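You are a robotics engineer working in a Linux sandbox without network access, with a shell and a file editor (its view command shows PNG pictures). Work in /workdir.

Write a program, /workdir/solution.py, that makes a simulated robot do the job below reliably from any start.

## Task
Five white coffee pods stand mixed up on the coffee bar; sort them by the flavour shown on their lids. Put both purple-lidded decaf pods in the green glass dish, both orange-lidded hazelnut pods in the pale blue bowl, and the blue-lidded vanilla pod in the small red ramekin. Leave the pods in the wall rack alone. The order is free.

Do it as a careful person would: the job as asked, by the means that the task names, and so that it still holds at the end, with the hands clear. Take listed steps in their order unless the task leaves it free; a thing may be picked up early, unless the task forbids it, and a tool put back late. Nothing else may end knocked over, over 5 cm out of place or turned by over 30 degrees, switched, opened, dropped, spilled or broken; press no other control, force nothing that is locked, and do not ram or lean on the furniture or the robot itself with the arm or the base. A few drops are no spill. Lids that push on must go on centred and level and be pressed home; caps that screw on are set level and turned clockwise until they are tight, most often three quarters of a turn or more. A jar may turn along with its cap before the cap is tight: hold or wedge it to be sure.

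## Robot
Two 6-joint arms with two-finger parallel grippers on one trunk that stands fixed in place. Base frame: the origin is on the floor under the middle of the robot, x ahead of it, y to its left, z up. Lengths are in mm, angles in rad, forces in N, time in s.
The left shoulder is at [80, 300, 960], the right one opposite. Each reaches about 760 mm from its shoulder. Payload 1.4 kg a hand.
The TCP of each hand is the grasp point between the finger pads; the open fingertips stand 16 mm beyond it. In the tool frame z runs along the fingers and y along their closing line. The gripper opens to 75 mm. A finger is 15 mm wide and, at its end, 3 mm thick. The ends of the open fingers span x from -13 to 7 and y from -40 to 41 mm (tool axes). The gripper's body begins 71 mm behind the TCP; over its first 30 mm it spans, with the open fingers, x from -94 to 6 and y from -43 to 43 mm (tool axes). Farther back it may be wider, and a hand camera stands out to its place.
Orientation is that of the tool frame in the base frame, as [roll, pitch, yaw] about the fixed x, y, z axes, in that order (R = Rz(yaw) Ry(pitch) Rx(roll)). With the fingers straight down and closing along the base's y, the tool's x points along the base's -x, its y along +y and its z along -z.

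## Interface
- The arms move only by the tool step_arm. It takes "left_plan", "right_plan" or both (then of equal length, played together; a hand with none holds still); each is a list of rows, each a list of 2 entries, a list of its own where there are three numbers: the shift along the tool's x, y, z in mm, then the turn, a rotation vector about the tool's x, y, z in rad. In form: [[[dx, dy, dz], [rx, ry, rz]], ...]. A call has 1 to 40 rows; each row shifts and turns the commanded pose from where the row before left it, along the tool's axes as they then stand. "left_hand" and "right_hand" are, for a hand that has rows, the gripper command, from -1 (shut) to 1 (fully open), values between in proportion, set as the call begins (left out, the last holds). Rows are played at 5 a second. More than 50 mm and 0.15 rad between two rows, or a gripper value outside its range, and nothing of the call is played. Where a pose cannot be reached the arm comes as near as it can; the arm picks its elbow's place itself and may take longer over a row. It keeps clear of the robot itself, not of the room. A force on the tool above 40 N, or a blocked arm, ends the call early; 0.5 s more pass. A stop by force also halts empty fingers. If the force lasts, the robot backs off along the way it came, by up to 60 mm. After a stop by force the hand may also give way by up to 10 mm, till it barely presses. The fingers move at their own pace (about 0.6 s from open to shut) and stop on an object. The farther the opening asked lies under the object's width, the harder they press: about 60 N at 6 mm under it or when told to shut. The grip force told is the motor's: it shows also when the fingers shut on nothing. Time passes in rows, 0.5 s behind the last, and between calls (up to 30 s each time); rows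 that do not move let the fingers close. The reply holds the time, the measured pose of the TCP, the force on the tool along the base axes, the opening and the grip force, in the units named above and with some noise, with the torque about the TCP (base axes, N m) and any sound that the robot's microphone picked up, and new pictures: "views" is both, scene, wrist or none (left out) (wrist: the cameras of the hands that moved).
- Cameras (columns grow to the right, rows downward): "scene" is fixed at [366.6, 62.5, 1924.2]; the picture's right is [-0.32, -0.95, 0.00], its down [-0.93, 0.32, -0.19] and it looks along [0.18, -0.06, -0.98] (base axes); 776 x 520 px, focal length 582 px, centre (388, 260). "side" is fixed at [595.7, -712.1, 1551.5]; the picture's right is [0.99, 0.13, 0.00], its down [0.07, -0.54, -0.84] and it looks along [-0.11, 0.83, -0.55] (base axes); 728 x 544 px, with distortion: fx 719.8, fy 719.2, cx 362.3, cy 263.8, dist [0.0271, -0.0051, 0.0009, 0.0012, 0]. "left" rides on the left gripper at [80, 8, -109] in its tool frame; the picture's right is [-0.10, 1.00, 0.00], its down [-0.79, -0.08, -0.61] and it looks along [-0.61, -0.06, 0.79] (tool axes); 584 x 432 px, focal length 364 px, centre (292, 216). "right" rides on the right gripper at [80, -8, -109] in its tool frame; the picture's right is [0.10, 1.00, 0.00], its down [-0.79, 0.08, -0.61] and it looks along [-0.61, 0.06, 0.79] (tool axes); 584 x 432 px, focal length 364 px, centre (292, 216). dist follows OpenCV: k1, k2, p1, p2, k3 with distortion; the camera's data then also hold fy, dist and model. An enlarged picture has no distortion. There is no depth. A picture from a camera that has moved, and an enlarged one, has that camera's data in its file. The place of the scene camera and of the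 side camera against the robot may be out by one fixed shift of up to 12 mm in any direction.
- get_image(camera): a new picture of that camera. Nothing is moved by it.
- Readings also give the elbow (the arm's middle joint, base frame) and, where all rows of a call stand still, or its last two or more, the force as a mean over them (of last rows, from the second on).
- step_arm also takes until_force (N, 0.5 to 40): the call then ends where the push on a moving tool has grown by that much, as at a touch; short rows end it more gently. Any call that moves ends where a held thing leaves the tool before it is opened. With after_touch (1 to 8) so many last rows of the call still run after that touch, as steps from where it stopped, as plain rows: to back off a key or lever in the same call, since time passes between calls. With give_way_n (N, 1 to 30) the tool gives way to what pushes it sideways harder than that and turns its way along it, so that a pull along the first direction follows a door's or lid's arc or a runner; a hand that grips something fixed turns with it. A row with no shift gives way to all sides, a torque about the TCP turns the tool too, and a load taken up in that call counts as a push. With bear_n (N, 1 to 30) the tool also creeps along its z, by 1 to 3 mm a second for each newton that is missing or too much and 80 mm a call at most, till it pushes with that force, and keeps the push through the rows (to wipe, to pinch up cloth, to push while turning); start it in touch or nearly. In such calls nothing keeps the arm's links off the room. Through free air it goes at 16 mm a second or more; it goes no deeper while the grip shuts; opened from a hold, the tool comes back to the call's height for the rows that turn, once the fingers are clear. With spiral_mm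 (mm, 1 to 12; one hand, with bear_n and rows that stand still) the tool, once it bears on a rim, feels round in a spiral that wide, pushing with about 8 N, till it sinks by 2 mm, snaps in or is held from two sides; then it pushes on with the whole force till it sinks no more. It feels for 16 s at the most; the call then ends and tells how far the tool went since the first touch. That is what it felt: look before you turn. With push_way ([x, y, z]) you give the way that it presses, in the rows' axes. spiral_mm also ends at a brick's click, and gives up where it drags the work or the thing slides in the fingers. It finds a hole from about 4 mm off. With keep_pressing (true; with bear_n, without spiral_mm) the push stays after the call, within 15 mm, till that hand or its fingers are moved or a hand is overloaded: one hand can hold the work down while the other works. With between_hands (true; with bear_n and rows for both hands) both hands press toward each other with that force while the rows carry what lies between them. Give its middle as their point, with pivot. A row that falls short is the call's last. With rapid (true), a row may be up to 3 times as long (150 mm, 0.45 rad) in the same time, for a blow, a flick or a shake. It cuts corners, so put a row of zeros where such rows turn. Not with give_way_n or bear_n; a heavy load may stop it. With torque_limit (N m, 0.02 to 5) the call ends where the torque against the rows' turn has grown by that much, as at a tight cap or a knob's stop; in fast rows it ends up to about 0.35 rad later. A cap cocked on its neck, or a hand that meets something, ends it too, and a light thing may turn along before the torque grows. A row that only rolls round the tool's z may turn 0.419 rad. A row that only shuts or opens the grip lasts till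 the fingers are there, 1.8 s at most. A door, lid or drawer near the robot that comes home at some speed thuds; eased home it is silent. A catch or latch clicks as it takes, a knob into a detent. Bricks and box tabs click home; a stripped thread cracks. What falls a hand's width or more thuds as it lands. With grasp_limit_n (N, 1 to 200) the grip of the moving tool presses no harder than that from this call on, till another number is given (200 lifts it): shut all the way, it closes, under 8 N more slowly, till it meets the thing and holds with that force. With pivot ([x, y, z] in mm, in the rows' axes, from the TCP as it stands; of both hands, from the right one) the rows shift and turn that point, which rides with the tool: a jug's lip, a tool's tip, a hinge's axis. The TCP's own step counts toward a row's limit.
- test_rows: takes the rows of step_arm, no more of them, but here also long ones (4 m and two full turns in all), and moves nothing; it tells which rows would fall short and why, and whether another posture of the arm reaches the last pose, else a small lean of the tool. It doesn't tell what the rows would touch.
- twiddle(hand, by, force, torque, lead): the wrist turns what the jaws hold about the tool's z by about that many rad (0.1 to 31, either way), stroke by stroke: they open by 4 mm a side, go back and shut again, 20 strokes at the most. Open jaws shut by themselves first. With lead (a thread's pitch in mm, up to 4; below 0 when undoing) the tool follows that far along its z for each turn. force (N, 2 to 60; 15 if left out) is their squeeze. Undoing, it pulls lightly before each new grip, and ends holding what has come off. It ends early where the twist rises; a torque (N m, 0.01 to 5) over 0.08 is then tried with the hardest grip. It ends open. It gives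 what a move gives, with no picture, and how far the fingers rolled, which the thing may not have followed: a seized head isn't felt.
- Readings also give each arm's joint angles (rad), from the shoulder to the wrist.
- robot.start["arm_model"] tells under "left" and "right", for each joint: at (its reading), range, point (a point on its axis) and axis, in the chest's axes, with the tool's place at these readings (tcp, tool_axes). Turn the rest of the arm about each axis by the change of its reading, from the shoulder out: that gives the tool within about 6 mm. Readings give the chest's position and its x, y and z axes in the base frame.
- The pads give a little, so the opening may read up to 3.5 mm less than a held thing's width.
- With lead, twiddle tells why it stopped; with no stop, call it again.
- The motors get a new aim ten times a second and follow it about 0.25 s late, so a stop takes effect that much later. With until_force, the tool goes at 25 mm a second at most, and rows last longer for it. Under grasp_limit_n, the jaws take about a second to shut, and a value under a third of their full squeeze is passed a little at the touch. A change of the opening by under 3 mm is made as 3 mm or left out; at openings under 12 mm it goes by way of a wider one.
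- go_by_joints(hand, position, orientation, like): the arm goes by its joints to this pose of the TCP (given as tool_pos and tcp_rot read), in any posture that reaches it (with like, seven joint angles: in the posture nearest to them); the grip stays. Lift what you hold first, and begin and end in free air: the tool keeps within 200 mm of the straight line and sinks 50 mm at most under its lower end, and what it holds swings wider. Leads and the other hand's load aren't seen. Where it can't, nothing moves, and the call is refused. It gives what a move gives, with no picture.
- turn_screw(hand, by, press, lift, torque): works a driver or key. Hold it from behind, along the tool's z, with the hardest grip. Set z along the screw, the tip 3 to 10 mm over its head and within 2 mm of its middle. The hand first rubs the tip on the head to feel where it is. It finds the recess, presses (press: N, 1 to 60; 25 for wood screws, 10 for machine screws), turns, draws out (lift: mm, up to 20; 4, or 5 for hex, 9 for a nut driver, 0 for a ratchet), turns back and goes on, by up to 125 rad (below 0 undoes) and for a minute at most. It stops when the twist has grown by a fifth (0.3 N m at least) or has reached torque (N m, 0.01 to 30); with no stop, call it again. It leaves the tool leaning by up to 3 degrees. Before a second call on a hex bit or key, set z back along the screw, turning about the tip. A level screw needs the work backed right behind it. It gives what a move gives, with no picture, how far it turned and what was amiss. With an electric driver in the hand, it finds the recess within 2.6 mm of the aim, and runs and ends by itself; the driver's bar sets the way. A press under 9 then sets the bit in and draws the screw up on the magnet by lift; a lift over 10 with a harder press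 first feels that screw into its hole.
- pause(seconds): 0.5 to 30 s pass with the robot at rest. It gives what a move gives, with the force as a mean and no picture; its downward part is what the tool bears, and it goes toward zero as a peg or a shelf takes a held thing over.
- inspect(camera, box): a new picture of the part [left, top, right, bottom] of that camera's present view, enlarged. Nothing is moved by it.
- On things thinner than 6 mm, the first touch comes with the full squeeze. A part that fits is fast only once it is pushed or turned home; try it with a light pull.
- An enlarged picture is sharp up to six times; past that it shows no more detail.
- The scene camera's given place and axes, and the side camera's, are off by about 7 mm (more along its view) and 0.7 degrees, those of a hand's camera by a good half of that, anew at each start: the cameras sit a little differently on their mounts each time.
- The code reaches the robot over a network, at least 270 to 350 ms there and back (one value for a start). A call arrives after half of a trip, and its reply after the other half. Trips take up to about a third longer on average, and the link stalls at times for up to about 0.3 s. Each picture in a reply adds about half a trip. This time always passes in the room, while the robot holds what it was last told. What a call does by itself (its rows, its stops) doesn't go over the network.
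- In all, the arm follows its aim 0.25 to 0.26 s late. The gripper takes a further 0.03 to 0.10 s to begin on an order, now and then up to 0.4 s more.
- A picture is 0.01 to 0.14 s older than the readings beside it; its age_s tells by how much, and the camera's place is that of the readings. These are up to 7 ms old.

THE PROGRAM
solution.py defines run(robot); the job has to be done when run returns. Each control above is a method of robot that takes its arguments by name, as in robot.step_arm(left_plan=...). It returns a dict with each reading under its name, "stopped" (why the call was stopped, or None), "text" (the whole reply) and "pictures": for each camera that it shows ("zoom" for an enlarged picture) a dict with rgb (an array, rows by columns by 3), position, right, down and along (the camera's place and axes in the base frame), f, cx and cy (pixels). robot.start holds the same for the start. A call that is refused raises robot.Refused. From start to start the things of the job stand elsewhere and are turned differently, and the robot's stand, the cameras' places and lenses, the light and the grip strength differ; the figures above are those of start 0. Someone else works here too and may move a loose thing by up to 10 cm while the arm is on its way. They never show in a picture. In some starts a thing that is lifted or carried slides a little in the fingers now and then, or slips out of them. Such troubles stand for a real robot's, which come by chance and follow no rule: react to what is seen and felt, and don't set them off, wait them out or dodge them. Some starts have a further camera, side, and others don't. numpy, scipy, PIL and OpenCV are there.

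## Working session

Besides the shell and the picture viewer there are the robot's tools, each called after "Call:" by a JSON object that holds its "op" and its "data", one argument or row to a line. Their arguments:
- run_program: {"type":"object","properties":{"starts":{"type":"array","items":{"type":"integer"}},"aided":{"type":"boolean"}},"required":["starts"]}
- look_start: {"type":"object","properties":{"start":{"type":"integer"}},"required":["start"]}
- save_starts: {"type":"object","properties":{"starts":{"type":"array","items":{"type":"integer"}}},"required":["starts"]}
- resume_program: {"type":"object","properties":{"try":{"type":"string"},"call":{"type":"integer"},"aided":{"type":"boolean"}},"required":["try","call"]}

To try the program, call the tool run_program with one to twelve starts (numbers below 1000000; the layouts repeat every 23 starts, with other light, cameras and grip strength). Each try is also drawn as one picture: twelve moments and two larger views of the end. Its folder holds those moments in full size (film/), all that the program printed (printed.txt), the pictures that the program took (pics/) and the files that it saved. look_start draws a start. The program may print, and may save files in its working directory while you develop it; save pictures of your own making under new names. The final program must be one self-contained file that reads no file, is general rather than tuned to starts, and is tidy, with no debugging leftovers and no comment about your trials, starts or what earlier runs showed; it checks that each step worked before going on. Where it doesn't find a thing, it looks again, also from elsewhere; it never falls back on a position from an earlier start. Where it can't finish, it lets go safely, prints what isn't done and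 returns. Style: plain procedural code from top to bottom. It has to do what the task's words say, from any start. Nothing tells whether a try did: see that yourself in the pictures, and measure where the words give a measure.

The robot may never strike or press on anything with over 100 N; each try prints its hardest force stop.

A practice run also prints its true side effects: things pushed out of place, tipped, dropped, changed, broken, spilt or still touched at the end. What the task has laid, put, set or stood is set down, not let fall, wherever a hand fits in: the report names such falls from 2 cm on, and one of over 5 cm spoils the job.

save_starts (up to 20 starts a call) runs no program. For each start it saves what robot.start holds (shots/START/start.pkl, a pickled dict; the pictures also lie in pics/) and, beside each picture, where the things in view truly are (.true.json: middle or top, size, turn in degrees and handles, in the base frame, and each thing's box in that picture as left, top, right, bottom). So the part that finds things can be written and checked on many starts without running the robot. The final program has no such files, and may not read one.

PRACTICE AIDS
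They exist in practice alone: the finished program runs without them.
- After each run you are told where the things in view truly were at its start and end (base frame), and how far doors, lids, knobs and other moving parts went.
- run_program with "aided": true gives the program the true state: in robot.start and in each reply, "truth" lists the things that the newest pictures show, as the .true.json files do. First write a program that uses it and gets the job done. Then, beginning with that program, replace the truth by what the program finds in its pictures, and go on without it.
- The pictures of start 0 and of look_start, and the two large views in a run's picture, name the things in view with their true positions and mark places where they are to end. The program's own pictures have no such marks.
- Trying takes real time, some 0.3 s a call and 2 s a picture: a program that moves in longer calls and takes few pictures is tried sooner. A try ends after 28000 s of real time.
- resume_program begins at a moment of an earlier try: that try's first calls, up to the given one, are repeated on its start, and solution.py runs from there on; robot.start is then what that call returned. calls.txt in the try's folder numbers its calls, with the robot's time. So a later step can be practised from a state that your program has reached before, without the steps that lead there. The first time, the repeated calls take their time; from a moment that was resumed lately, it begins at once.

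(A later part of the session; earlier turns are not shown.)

```bash
cd /workdir && ls && wc -l core.py && sed -n 1,330p core.py
```

```text
core.py
dev
pics
runs
shots
solution.py
start0
1167 core.py
"""Sort five coffee pods into three vessels by the colour of their lids.

The scene camera tells what stands where. The hand cameras match the outlines of these things, which
calibrates the arms (a Kalman filter) and guides each grasp and release. The vessels are only in reach of
a tilted hand, whose camera then hangs low, so each move is planned for clearance. After every pod the
bar is surveyed anew, which checks the step and shows what has been moved or dropped.

A thing is a dict: kind, p (middle of its lid or rim), axis. A goal is [x, y, z, heading, tilt] of the TCP.
"""
import itertools

import cv2
import numpy as np
from scipy.optimize import least_squares
from scipy.spatial.transform import Rotation

UP = np.array([0.0, 0.0, 1.0])
DEG = np.pi / 180

# The job. A lid's tint is log(red / green), log(blue / green) of its ring against its white middle.
HOME = {'purple': 'dish', 'orange': 'bowl', 'blue': 'ramekin'}
FLAVOURS = ('purple', 'purple', 'orange', 'orange', 'blue')
LID_TINT = {'purple': (0.14, 0.18), 'orange': (0.78, -0.31), 'blue': (-0.21, 0.05)}

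# The things: convex parts as (radius, depth under the top), and the vessels' insides as (radius, height).
BAR_TOP = 925.0
SHAPE = {'pod': [[(25.5, 0), (25.5, 1.5)], [(21.6, 2), (18.6, 41.5), (17.6, 44)]],
         'ramekin': [[(42.6, 0), (39.6, 41), (37.2, 44)]],
         'bowl': [[(85, 0), (78.5, 13), (72.3, 25), (61.3, 36), (45, 50)]],
         'dish': [[(72.5, 0), (74, 16), (69.3, 33), (56.3, 51), (33, 66)]]}
INSIDE = {'ramekin': [(0, 6), (36, 6), (40, 44)],
          'bowl': [(0, 8), (42, 8), (59, 18), (69, 28), (83, 50)],
          'dish': [(0, 6), (33, 6), (53, 18), (66, 35), (70, 66)]}
HEIGHT = {kind: parts[-1][-1][1] for kind, parts in SHAPE.items()}
RADIUS = {kind: parts[0][0][0] for kind, parts in SHAPE.items()}
RIM_LINE = {'pod': 24.7, 'ramekin': 40.7, 'bowl': 83.9, 'dish': 72.0}
ROUGHNESS = {'pod': 0.6, 'ramekin': 1.0, 'bowl': 1.2, 'dish': 2.5}

# The robot. Finger sections are (z, x of the upper edge, thickness); its outline is (x, outward, z).
HANDS = {'left': 1, 'right': -1}
UPPER_ARM, FOREARM, WRIST = 264.0, 252.3, 74.0
WRIST_TO_TCP = np.array([44.0, 0.0, 166.3])
OPEN = 75.0
FINGER = np.array([(16.5, -4.2, 2.6), (0, -17.5, 4.2), (-13, -28, 6.3), (-38, -49, 15.8), (-62, -75, 24)])
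FINGER_OUTLINE = np.array([(-43.8, 1.1, -31.6), (-16.3, -0.4, 1.6), (-4.2, -0.3, 15.7), (5.6, 0, 16.4),
                           (6.2, 2.6, 17.1), (8.3, 4.7, -5), (8.3, 6.3, -13.3), (8.9, 15.8, -37.8),
                           (8.8, 19.8, -47.3)])
GRIP_FORCE = 15
SAFE_HEIGHT = BAR_TOP + max(HEIGHT.values()) + 25

# The filter's state: for each arm 6 joint offsets, a shift and a local pose error; then the scene
# camera's pose error; then the places of three vessels and five pods.
ERRORS = {'left': np.arange(0, 15), 'right': np.arange(15, 30), 'scene': np.arange(30, 36)}
LOCAL_SPREAD = np.array([1.3, 1.3, 1.0, 0.2 * DEG, 0.2 * DEG, 0.2 * DEG])
STATE_SIZE = 36 + 3 * 8


# ---------------------------------------------------------------- geometry

def unit(v):
    return v / (np.linalg.norm(v, axis=-1, keepdims=True) + 1e-12)


def turn(rotvec):
    return Rotation.from_rotvec(rotvec).as_matrix()


def level(heading):
    return np.array([np.cos(heading), np.sin(heading), 0.0])


def ring(top, axis, radius, depth=0.0, n=48):
    a = unit(np.cross(axis, [0.6, 0.8, 0] if abs(axis[2]) > 0.7 else UP))
    t = np.arange(n)[:, None] * 2 * np.pi / n
    return top - depth * axis + radius * (np.cos(t) * a + np.sin(t) * np.cross(axis, a))


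def middle(thing):
    return thing['p'] - thing['axis'] * HEIGHT[thing['kind']] / 2


def pod_points(pod):
    return np.vstack([ring(pod['p'], pod['axis'], r, d, 16) for r, d in ((25.5, 0), (20, 22), (17.6, 44))])


def tool_axes(goal):
    ahead, tilt = level(goal[3]), goal[4]
    x = -np.cos(tilt) * ahead - np.sin(tilt) * UP
    z = np.sin(tilt) * ahead - np.cos(tilt) * UP
    return np.array([x, [-ahead[1], ahead[0], 0], z]).T


def as_goal(p, R):
    heading = np.arctan2(-R[0, 1], R[1, 1])
    return np.r_[p, heading, np.arctan2(R[:, 2] @ level(heading), -R[2, 2])]


def shifted(goal, shift):
    return goal + np.r_[shift, 0, 0]


# ---------------------------------------------------------------- kinematics

def arm_base(hand):
    return np.array([60.0, 300.0 * HANDS[hand], 960.0])


def bearing(hand, p):
    d = p - arm_base(hand)
    return np.arctan2(d[1], d[0])


def arm_points(hand, q):
    """Shoulder, elbow and the two wrist centres."""
    ahead = level(q[0])
    points = [arm_base(hand) + 20 * ahead]
    for length, angle in zip((UPPER_ARM, FOREARM, WRIST), np.cumsum(q[1:4])):
        points.append(points[-1] + length * (np.sin(angle) * ahead + np.cos(angle) * UP))
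    return points


def forward(hand, q):
    R = Rotation.from_euler('ZYX', [q[0], q[1:4].sum(), q[4]]).as_matrix() @ turn(q[5] * UP)
    return arm_points(hand, q)[-1] + R @ WRIST_TO_TCP, R


def inverse(hand, p, R):
    """Joint angles for a pose; beyond reach the elbow is straight."""
    wrist = p - R @ WRIST_TO_TCP - arm_base(hand)
    yaw = np.arctan2(wrist[1], wrist[0])
    ahead = level(yaw)
    pitch = np.arctan2(R[:, 2] @ ahead, R[2, 2]) % (2 * np.pi)
    out, up = wrist @ ahead - 20 - WRIST * np.sin(pitch), wrist[2] - WRIST * np.cos(pitch)
    elbow = np.arccos(min(1, (out ** 2 + up ** 2 - UPPER_ARM ** 2 - FOREARM ** 2) / (2 * UPPER_ARM * FOREARM)))
    shoulder = np.arctan2(out, up) - np.arctan2(FOREARM * np.sin(elbow), UPPER_ARM + FOREARM * np.cos(elbow))
    across = np.cos(pitch) * ahead - np.sin(pitch) * UP
    swing = -np.arcsin(R[1, 2] * ahead[0] - R[0, 2] * ahead[1])
    roll = np.arctan2(-across @ R[:, 1], across @ R[:, 0])
    return np.array([yaw, shoulder, elbow, pitch - shoulder - elbow, swing, roll])


def read_pose(reply, hand):
    return np.array(reply[hand + '_tool_pos']), Rotation.from_euler('xyz', reply[hand + '_tcp_rot']).as_matrix()


def true_pose(hand, pose, error):
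    p, R = forward(hand, inverse(hand, *pose) + error[:6])
    return p + error[6:9] + error[9:12], turn(error[12:]) @ R


def tool_pose(w, hand):
    return true_pose(hand, read_pose(w['reply'], hand), w['x'][ERRORS[hand]])


def joints_for(w, hand, goal):
    """The joint readings at which the tool truly is at the goal."""
    error = w['x'][ERRORS[hand]]
    return inverse(hand, goal[:3] - error[6:9] - error[9:12], turn(-error[12:]) @ tool_axes(goal)) - error[:6]


def within_reach(w, hand, goal, bend=0.34):
    """The goal, tilted as much further as it takes to keep elbow and wrist off their ends; or None."""
    goal = np.array(goal, float)
    while goal[4] < 92 * DEG:
        q = joints_for(w, hand, goal)
        if q[2] > bend and q[3] < 2.02 - bend:
            return goal
        goal[4] += 0.5 * DEG if q[2] > 0.1 else 1.5 * DEG
    return None


# ---------------------------------------------------------------- clearance

def distance_table(kind):
    """Distance to a thing's surface over (radius, depth + 60); pods are solid, vessels hollow."""
    profile = [point for part in SHAPE[kind] for point in part] + [(0, HEIGHT[kind])]
    profile += [(r, HEIGHT[kind] - h) for r, h in INSIDE[kind]] if kind in INSIDE else [(0, 0)]
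    solid = np.zeros((720, 640), np.uint8)
    cv2.fillPoly(solid, [np.rint((np.array(profile) + [0, 60]) * 4).astype(np.int32)], 1)
    outside, within = (cv2.distanceTransform(m, cv2.DIST_L2, 5) for m in (1 - solid, solid))
    return (outside - within)[::4, ::4] / 4


DISTANCE = {kind: distance_table(kind) for kind in SHAPE}


def finger_points(width, side, zs):
    return np.array([(x, side * (width / 2 + y), z) for z in zs
                     for x in (7, np.interp(-z, -FINGER[:, 0], FINGER[:, 1]))
                     for y in (0, np.interp(-z, -FINGER[:, 0], FINGER[:, 2]))])


def hand_balls(hand, width):
    """The hand as balls (x, y, z, radius) in the tool frame: fingers, rails, the camera and its rod."""
    zs = (16.5, 10, 4, -3, -10, -18, -27, -37, -48, -62)
    balls = [(*p, 0) for side in (-1, 1) for p in finger_points(width, side, zs)]
    balls += [(2, y, z, 6) for y in range(-60, 61, 15) for z in (-66, -84)]
    balls += [(x, 8 * HANDS[hand], -118, 9) for x in range(0, 80, 12)]
    return np.array(balls + [(86, 8 * HANDS[hand], -117, 19)])


def pod_balls(pod, margin=0.0):
    points = pod_points(pod)
    return np.c_[points, np.full(len(points), margin)]


def clearance(goals, balls, things):
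    """The least gap between the balls, with the tool at any of the goals, and the bar or the things."""
    points = np.vstack([goal[:3] + balls[:, :3] @ tool_axes(goal).T for goal in goals])
    radii = np.tile(balls[:, 3], len(goals))
    gap = (points[:, 2] - radii).min() - BAR_TOP
    for thing in things:
        d = points - thing['p']
        depth = -d @ thing['axis']
        radius = np.sqrt(np.maximum((d * d).sum(1) - depth ** 2, 0))
        cells = np.rint(depth + 60).astype(int).clip(0, 179), np.rint(radius).astype(int).clip(0, 159)
        gap = min(gap, (DISTANCE[thing['kind']][cells] - radii).min())
    return gap


def crowding(gap):
    return max(0, 9 - gap) ** 2 / 2 + 40 * max(0, 2 - gap)


def raised(w, hand, goal, balls, height):
    """The goal, lifted until the lowest of the balls is at that height."""
    for _ in range(3):
        lowest = (goal[2] + balls[:, :3] @ tool_axes(goal)[2] - balls[:, 3]).min()
        goal = shifted(goal, max(0, height - lowest) * UP)
        reachable = within_reach(w, hand, goal)
        goal = goal if reachable is None else reachable
    return goal


# ---------------------------------------------------------------- pictures

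def make_view(picture, shrink=1):
    rgb = np.asarray(picture['rgb'], np.float32)
    if shrink > 1:
        rgb = cv2.resize(rgb, None, fx=1 / shrink, fy=1 / shrink, interpolation=cv2.INTER_AREA)
    axes = np.array([picture['right'], picture['down'], picture['along']]).T
    return {'p': np.array(picture['position'], float), 'R': Rotation.from_matrix(axes).as_matrix(),
            'f': picture['f'] / shrink, 'c': np.array([picture['cx'], picture['cy']]) / shrink - 0.5, 'rgb': rgb,
            'lab': cv2.GaussianBlur(cv2.cvtColor(rgb / 255, cv2.COLOR_RGB2Lab), (0, 0), 0.8),
            'free': np.ones(rgb.shape[:2], np.uint8), 'cache': {}}


def nudged(view, step):
    """The view with its camera shifted (mm) and turned (rad / 300)."""
    return dict(view, p=view['p'] + step[:3], R=view['R'] @ turn(step[3:] / 300))


def project(view, points):
    q = (points - view['p']) @ view['R']
    return view['c'] + view['f'] * q[..., :2] / np.maximum(q[..., 2:], 5)


def sample(image, uv):
    grid = np.asarray(uv, np.float32).reshape(len(uv), -1, 2)
    values = cv2.remap(image, grid, None, cv2.INTER_LINEAR, borderMode=cv2.BORDER_REPLICATE)
    return values.reshape(uv.shape[:-1] + image.shape[2:])


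def pixels(image, uv):
    index = np.rint(uv).astype(int)
    return index[..., 1].clip(0, image.shape[0] - 1), index[..., 0].clip(0, image.shape[1] - 1)


def in_sight(view, uv):
    rows, cols = pixels(view['free'], uv)
    height, width = view['free'].shape
    return (view['free'][rows, cols] > 0) & (rows > 2) & (rows < height - 3) & (cols > 2) & (cols < width - 3)


def hide(view, points, margin=3):
    """Leave out the part of the picture that the convex hull of the points covers."""
    hull = cv2.convexHull(np.rint(project(view, points)).astype(np.int32))
    cv2.fillConvexPoly(view['free'], hull, 0)
    cv2.polylines(view['free'], [hull], True, 0, 2 * margin + 1)


def hull_of(view, points):
    return points[cv2.convexHull(project(view, points).astype(np.float32), returnPoints=False)[:, 0]]


def hulls(view, thing):
    """The silhouette of each convex part of a thing, as a loop of points in space."""
    parts = [np.vstack([ring(thing['p'], thing['axis'], r, d) for r, d in part]) for part in SHAPE[thing['kind']]]
    return [hull_of(view, part) for part in parts if ((part - view['p']) @ view['R'][:, 2]).min() > 15]


def walk(view, line):
    """Points spread evenly, as seen, along a line in space, and the line's normals in the picture."""
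    steps = np.diff(project(view, line), axis=0)
    lengths = np.linalg.norm(steps, axis=1) + 1e-9
    ends = np.r_[0, np.cumsum(lengths)]
    at = np.linspace(0, ends[-1], int(np.clip(ends[-1] / 4, 32, 160)), endpoint=False)
    i = np.searchsorted(ends, at, side='right') - 1
    points = line[i] + ((at - ends[i]) / lengths[i])[:, None] * (line[i + 1] - line[i])
    return points, unit(np.c_[steps[i, 1], -steps[i, 0]])


def covered(view, hull, uv, margin):
    corners = project(view, hull)
    sides = np.roll(corners, -1, 0) - corners
    normals = unit(np.c_[sides[:, 1], -sides[:, 0]])
    return (uv @ normals.T - (corners * normals).sum(1) < margin).all(1)


def outline(view, thing, others=()):
    """A thing's visible edges: points in space, normals in the picture, and the share that is in sight."""
    parts = hulls(view, thing)
    if not parts:
        return np.zeros((0, 3)), np.zeros((0, 2)), 0.0
    lines = []
    for hull in parts:
        points, normals = walk(view, np.vstack([hull, hull[:1]]))
        keep = np.ones(len(points), bool)
        for other in parts:
            if other is not hull:
                keep &= ~covered(view, other, project(view, points), 0.5)
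        lines.append(np.c_[points, normals][keep])
    if unit(view['p'] - thing['p']) @ thing['axis'] > 0.2:
        rim = hull_of(view, ring(thing['p'], thing['axis'], RIM_LINE[thing['kind']]))
        points, normals = walk(view, np.vstack([rim, rim[:1]]))
        lines.append(np.c_[points, normals][covered(view, parts[-1], project(view, points), -3)])
    lines = np.vstack(lines)
    uv = project(view, lines[:, :3])
    keep = in_sight(view, uv)
    for other in others:
```

```bash
cd /workdir && sed -n 330,660p core.py
```

```text
    for other in others:
        if other is not thing and in_front(view, other, thing):
            for hull in hulls(view, other):
                keep &= ~covered(view, hull, uv, 2.5)
    return lines[keep, :3], lines[keep, 3:], keep.mean()


def holds(vessel, pod):
    return np.linalg.norm((middle(pod) - vessel['p'])[:2]) < RADIUS[vessel['kind']] - 15


def in_front(view, other, thing):
    """Whether the other may hide a part of the thing. A pod in a vessel stands out over its rim."""
    a, b = middle(other) - view['p'], middle(thing) - view['p']
    if np.linalg.norm(b - unit(a) * (unit(a) @ b)) > 1.5 * (RADIUS[other['kind']] + RADIUS[thing['kind']]) + 40:
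        return False
    if other['kind'] != 'pod' and holds(other, thing):
        return False
    return np.linalg.norm(a) < np.linalg.norm(b) or (thing['kind'] != 'pod' and holds(thing, other))


def edge_score(view, uv, normals):
    """How well outlines (the last axis of points) lie on edges of their own direction, 0 to 1."""
    if 'edges' not in view['cache']:
        gx, gy = cv2.Sobel(view['lab'], -1, 1, 0, scale=1 / 8), cv2.Sobel(view['lab'], -1, 0, 1, scale=1 / 8)
        xx, xy, yy = (gx * gx).sum(2), (gx * gy).sum(2), (gy * gy).sum(2)
        slopes = [np.sqrt(np.abs(xx * c * c + 2 * xy * c * s + yy * s * s))
                  for c, s, _ in (level(a * np.pi / 12).astype(np.float32) for a in range(12))]
        strength = [np.maximum(slopes[i] - 2 * slopes[i - 6] - 0.7, 0) for i in range(12)]
        view['cache']['edges'] = np.array([cv2.GaussianBlur(cv2.dilate(e / (e + 2), np.ones((3, 3))), (0, 0), 1)
                                           for e in strength])
    direction = np.rint(np.arctan2(normals[..., 1], normals[..., 0]) * 12 / np.pi).astype(int) % 12
    return (view['cache']['edges'][(direction, *pixels(view['free'], uv))] * in_sight(view, uv)).mean(-1)


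def find_edges(view, uv, normals, span):
    """The strongest colour edge near each point along its normal, and a weight for it."""
    steps = np.arange(-span - 1, span + 1.01, 0.5)
    colours = sample(view['lab'], uv[:, None] + steps[:, None] * normals[:, None])
    slope = np.linalg.norm(colours[:, 2:] - colours[:, :-2], axis=2)
    peaks = (slope[:, 1:-1] >= slope[:, :-2]) & (slope[:, 1:-1] > slope[:, 2:])
    i = np.argmax(slope[:, 1:-1] * peaks * np.exp(-0.75 * (steps[2:-2] / span) ** 2), 1)
    before, peak, after = (slope[np.arange(len(uv)), i + k] for k in range(3))
    offset = steps[i + 2] + (0.25 * (before - after) / np.minimum(before - 2 * peak + after, -1e-6)).clip(-0.5, 0.5)
    return uv + offset[:, None] * normals, peaks.any(1) * peak ** 2 / (peak ** 2 + 6)


def fit_edges(view, points, normals, span, predict, start, spread):
    """Fit parameters so that predict(parameters), the points' pixels, lie on edges.

    Returns the parameters, their covariance and the share of the points that found their edge."""
    target, weight = find_edges(view, predict(start), normals, span)
    weight = weight * min(1, np.sqrt(40 / len(points)))

    def misses(x):
        return ((predict(x) - target) * normals).sum(1)

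    x = start
    for _ in range(4):
        miss = misses(x)
        slope = np.array([(misses(x + 0.1 * e) - miss) / 0.1 for e in np.eye(len(x))]).T
        trust = weight ** 2 / (1 + (miss / (span / 4)) ** 2)
        covariance = np.linalg.inv(slope.T * trust @ slope + np.diag(1 / spread ** 2))
        x = x - covariance @ (slope.T * trust @ miss + x / spread ** 2)
    return x, covariance, np.mean((np.abs(misses(x)) < span / 3) & (weight > 0.4 * min(1, np.sqrt(40 / len(points)))))


def square_grid(span, step):
    ticks = np.arange(-span, span + 0.01, step)
    return np.stack(np.meshgrid(ticks, ticks), -1).reshape(-1, 2)


def locate(view, thing, others, reach, lean=0.0):
    """Match a thing's outline within reach (mm) of where it is expected; lean (rad) frees its axis.

    Returns the thing as found, with its covariance, its match (0 to 1) and the share in sight."""
    points, normals, share = outline(view, thing, others)
    if len(points) < 16:
        return dict(thing, match=0.0, share=0.0)
    scale = view['f'] / ((thing['p'] - view['p']) @ view['R'][:, 2])
    away = unit(thing['p'] - view['p'])
    sideways = square_grid(reach, max(1.5 / scale, reach / 14)) @ view['R'][:, :2].T
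    depths = np.arange(-reach, reach + 0.1, reach / 3) if scale > 1 else [0]
    shifts = np.vstack([sideways + depth * away for depth in depths])
    score = edge_score(view, project(view, points + shifts[:, None]), normals)
    first = shifts[np.argmax(score - 0.03 * (shifts ** 2).sum(1) / reach ** 2)]
    found = dict(thing, p=thing['p'] + first)
    spread = np.array([10, 10, 10 if scale > 1 else 2] + [max(lean * 20, 1e-3)] * 3)
    finest = max(2.5, 3 * ROUGHNESS[thing['kind']] * scale)
    for span in (finest + 3 + 10 * lean, finest + 1 + 5 * lean, finest, finest):
        points, normals, share = outline(view, found, [other for other in others if other is not thing])
        if len(points) < 16:
            return dict(thing, match=0.0, share=0.0)
        centre = middle(found)
        x, covariance, match = fit_edges(
            view, points, normals, span,
            lambda x: project(view, centre + x[:3] + (points - centre) @ turn(x[3:] / 20).T), np.zeros(6), spread)
        R = turn(x[3:] / 20)
        found = dict(found, p=centre + x[:3] + R @ (found['p'] - centre), axis=R @ found['axis'])
    along = np.outer(away, away) * ((0.006 if scale > 1 else 0.05) * view['f'] / scale) ** 2
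    noise = covariance[:3, :3] + along + np.eye(3) * (ROUGHNESS[thing['kind']] * 0.6 + 0.5 / scale) ** 2
    score = edge_score(view, project(view, points), normals)
    return dict(found, noise=noise, match=min(match, 1.6 * score), share=share)


def align(view, things, span):
    """Correct a view that may be off by span pixels from the outlines of all things together."""
    def outlines(view):
        parts = [outline(view, thing, things) for thing in things]
        return np.vstack([part[0] for part in parts]), np.vstack([part[1] for part in parts])

    points, normals = (a[::2] for a in outlines(view))
    if len(points) < 30:
        return view
    shifts = square_grid(span, 3)
    tries = [nudged(view, np.r_[ahead * view['R'][:, 2], 0, 0, roll * 300])
             for ahead in (-14, 0, 14) for roll in np.arange(-9, 9.1, 1.5) * DEG]
    scores = [edge_score(view, project(v, points) + shifts[:, None], normals) for v in tries]
    best, shift = np.unravel_index(np.argmax(scores), np.shape(scores))
    view = nudged(tries[best], np.r_[0, 0, 0, shifts[shift, 1], -shifts[shift, 0], 0] * 300 / view['f'])
    for span in (9, 7, 5, 4, 3):
        points, normals = outlines(view)
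        view = nudged(view, fit_edges(view, points, normals, span, lambda x: project(nudged(view, x), points),
                                      np.zeros(6), np.full(6, 20.0))[0])
    return view


def camera_mount(reply, hand):
    """The hand camera's true pose in the tool frame, from the dark fingers in its picture."""
    view = make_view(reply['pictures'][hand])
    p, R = read_pose(reply, hand)
    view.update(p=R.T @ (view['p'] - p), R=R.T @ view['R'])
    finger = FINGER_OUTLINE + [0, reply[hand + '_gripper_width'] / 2, 0]
    parts = [walk(view, finger), walk(view, finger[::-1] * [1, -1, 1])]
    points, normals = (np.vstack(a) for a in zip(*parts))
    shifts = np.array(list(itertools.product(np.arange(-12, 12.1, 1.2), repeat=3)))
    uv = project(view, points - shifts[:, None])
    light = cv2.extractChannel(view['lab'], 0)
    contrast = np.tanh((sample(light, uv + 2 * normals) - sample(light, uv - 2 * normals)) / 12).mean(1)
    x = np.r_[shifts[np.argmax(contrast)], 0, 0, 0]
    for span in (5, 3, 3):
        x, _, match = fit_edges(view, points, normals, span, lambda x: project(nudged(view, x), points), x,
                                np.array([4, 4, 4, 2, 2, 2.0]))
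    view = nudged(view, x) if match > 0.5 else view
    return view['p'], view['R']


# ---------------------------------------------------------------- what stands where

def camera_pose(w, camera, error):
    if camera == 'scene':
        p, R = w['mount'][camera]
        return p + error[:3], turn(error[3:]) @ R
    p, R = true_pose(camera, read_pose(w['reply'], camera), error)
    return p + R @ w['mount'][camera][0], R @ w['mount'][camera][1]


def view_of(w, camera, picture, shrink=1):
    """A picture with its camera's best known pose, and with the parts that the robot hides left out."""
    view = make_view(picture, shrink)
    view['p'], view['R'] = camera_pose(w, camera, w['x'][ERRORS[camera]])
    for hand in HANDS if camera == 'scene' else [camera]:
        p, R = tool_pose(w, hand)
        width = w['reply'][hand + '_gripper_width']
        solids = [finger_points(width, side, zs) for side in (-1, 1) for zs in ((17.5, -13), (-13, -66))]
        solids.append(np.array(list(itertools.product((-94, 8), (-75, 75), (-60, -80)))))
        if w['held'] is not None and w['held']['hand'] == hand:
            solids.append(pod_points(w['held']))
        if camera == 'scene':
            solids.append(np.array(list(itertools.product((-125, 100), (-40, 40), (-90, -240)))))
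            joints = arm_points(hand, inverse(hand, p, R))
            for a, b in zip(joints, joints[1:]):
                hide(view, np.vstack([ring(a, UP, 55, n=8), ring(b, UP, 55, n=8)]))
        for solid in solids:
            hide(view, p + solid @ R.T)
    return view


def loosen(w, thing, spread):
    """Forget what was known of a thing's place, but for that spread."""
    slot = thing['slot']
    w['x'][slot] = thing['p']
    w['P'][slot, :] = w['P'][:, slot] = 0
    w['P'][slot, slot] = np.square(spread)


def learn(w, camera, view, sightings):
    """Update the filter from things found in a view. One that disagrees with the rest has been moved."""
    if not sightings:
        return
    index = ERRORS[camera]
    seen = np.concatenate([(s['p'] - view['p']) @ view['R'] for s in sightings])
    noise = np.zeros((len(seen), len(seen)))
    blocks = [np.arange(3 * i, 3 * i + 3) for i in range(len(sightings))]
    for block, s in zip(blocks, sightings):
        noise[np.ix_(block, block)] = view['R'].T @ s['noise'] @ view['R']
    used = np.concatenate([index] + [s['slot'] for s in sightings])

    def expected(x):
        p, R = camera_pose(w, camera, x[index])
        return np.concatenate([(x[s['slot']] - p) @ R for s in sightings])

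    x = w['x']
    for step in range(12):
        now = expected(x)
        H = np.zeros((len(seen), STATE_SIZE))
        for i in used:
            H[:, i] = (expected(x + 1e-4 * np.eye(STATE_SIZE)[i]) - now) / 1e-4
        surprise = seen - now + H @ (x - w['x'])
        weight = np.linalg.inv(H @ w['P'] @ H.T + noise)
        gain = w['P'] @ H.T @ weight
        x = w['x'] + gain @ surprise
        pull = weight @ surprise
        misfit = [pull[b] @ np.linalg.solve(weight[np.ix_(b, b)], pull[b]) for b in blocks]
        if step >= 2 and max(misfit) < 16:
            break
        if 2 <= step < 11:
            block, slot = blocks[np.argmax(misfit)], sightings[np.argmax(misfit)]['slot']
            w['P'][slot[:2], slot[:2]] += 30 ** 2
            noise[np.ix_(block, block)] *= 2
    w['x'], w['P'] = x, w['P'] - gain @ H @ w['P']
    w['P'] = (w['P'] + w['P'].T) / 2
    for thing in w['things']:
        thing['p'] = x[thing['slot']]


def vessel_of(things, pod):
    return next((t for t in things if t['kind'] != 'pod' and holds(t, pod)), None)


def is_landmark(w, thing):
    return thing['kind'] != 'pod' or (thing['axis'][2] > 0.99 and vessel_of(w['things'], thing) is None)


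def resting(pod, things):
    """The pod, lowered on to the bar or into the vessel under it."""
    points = pod_points(pod)
    vessel = vessel_of(things, pod)
    floor = BAR_TOP if vessel is None else floor_under(vessel, points)
    return dict(pod, p=pod['p'] + np.max(floor - points[:, 2]) * UP)


def floor_under(vessel, points):
    radii, heights = np.array(INSIDE[vessel['kind']]).T
    foot = vessel['p'][2] - HEIGHT[vessel['kind']]
    return foot + np.interp(np.linalg.norm((points - vessel['p'])[:, :2], axis=1), radii, heights)


def colour_at(view, points, percentile=50):
    uv = project(view, points)
    uv = uv[in_sight(view, uv)]
    return np.percentile(sample(view['rgb'], uv), percentile, axis=0) + 5 if len(uv) else np.ones(3)


def tint(colour):
    return np.log(colour[[0, 2]] / colour[1])


def flavour_of(view, pod):
    """The colour of a pod's lid, or None where it doesn't show."""
    if unit(view['p'] - pod['p']) @ pod['axis'] < 0.25:
        return None
    white = colour_at(view, ring(pod['p'], pod['axis'], 14), 70)
    hue = tint(colour_at(view, ring(pod['p'], pod['axis'], 21))) - tint(white)
    name = max(LID_TINT, key=lambda name: unit(hue) @ unit(np.array(LID_TINT[name])))
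    typical = np.array(LID_TINT[name])
    clear = unit(hue) @ unit(typical) > 0.85 and np.linalg.norm(hue) > 0.35 * np.linalg.norm(typical)
    return name if clear and white.max() > 90 else None


def has_its_colour(view, vessel):
    kind = vessel['kind']
    if kind == 'ramekin':
        bands = [tint(colour_at(view, ring(vessel['p'], UP, r, d))) for r, d in ((41.5, 0), (42, 8), (41, 20))]
        return max(red - blue for red, blue in bands) > 0.25
    colour = colour_at(view, ring(vessel['p'], UP, 0.82 * RADIUS[kind], 15))
    red, blue = tint(colour)
    if kind == 'bowl':
        return blue - red > 0.03 and blue > -0.12 and colour.max() > 60
    return blue < -0.3 and red < 0.05 and colour.max() < 150


def bar_grid(height):
    """Places at that height over the bar, as far as an arm reaches."""
    x, y = np.meshgrid(np.arange(410, 800, 3.0), np.arange(-520, 640, 3.0))
    return np.c_[x.ravel(), y.ravel(), np.full(x.size, BAR_TOP + height)]


def best_places(places, scores, count, least):
    """Indices of the best scores whose places lie apart."""
    scores, picked = scores.copy(), []
    while len(picked) < count and len(scores) and scores.max() > least:
        picked.append(np.argmax(scores))
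        scores[np.linalg.norm((places - places[picked[-1]])[:, :2], axis=1) < 25] = 0
    return picked


def round_things(view, kind, others, count):
    """Upright things of a kind whose top shows in the view, the best matches first."""
    places = bar_grid(HEIGHT[kind])
    places = places[in_sight(dict(view, free=np.ones_like(view['free'])), project(view, places))]
    score = np.zeros(len(places))
    radii = (RADIUS[kind], 17.5) if kind == 'pod' else (RIM_LINE[kind],)
    for radius in radii:
        uv = project(view, places[:, None] + ring(np.zeros(3), UP, radius, n=24))
        tangents = np.roll(uv, 1, 1) - np.roll(uv, -1, 1)
        score += edge_score(view, uv, tangents[..., ::-1] * [1, -1]) / len(radii)
    found = []
    for i in best_places(places, score, count, 0.22):
        thing = {'kind': kind, 'p': places[i], 'axis': UP}
        if kind == 'pod' and vessel_of(others, thing) is not None:
            top = resting(thing, others)['p'][2]
            ray = thing['p'] - view['p']
            thing = locate(view, dict(thing, p=view['p'] + ray * (top - view['p'][2]) / ray[2]), others, 4, 0.15)
        else:
            thing = locate(view, thing, others, 4)
        if thing['match'] > 0.5 and thing['share'] > 0.4:
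            found.append(thing)
    return sorted(found, key=lambda thing: -thing['match'])


def toppled_pods(view, things, count):
    """Pods that lie on their side, lean or stand on their lid, where none of the things explains the picture."""
    light = cv2.blur(view['rgb'].min(2), (7, 7))
    places = bar_grid(24)
    uv = project(view, places)
    keep = in_sight(view, uv)
    dark = np.percentile(light[pixels(light, uv[keep])], 20) if keep.any() else 255
    keep &= light[pixels(light, uv)] > max(1.7 * dark, dark + 25)
    for thing in things:
        if thing['kind'] == 'pod':
```

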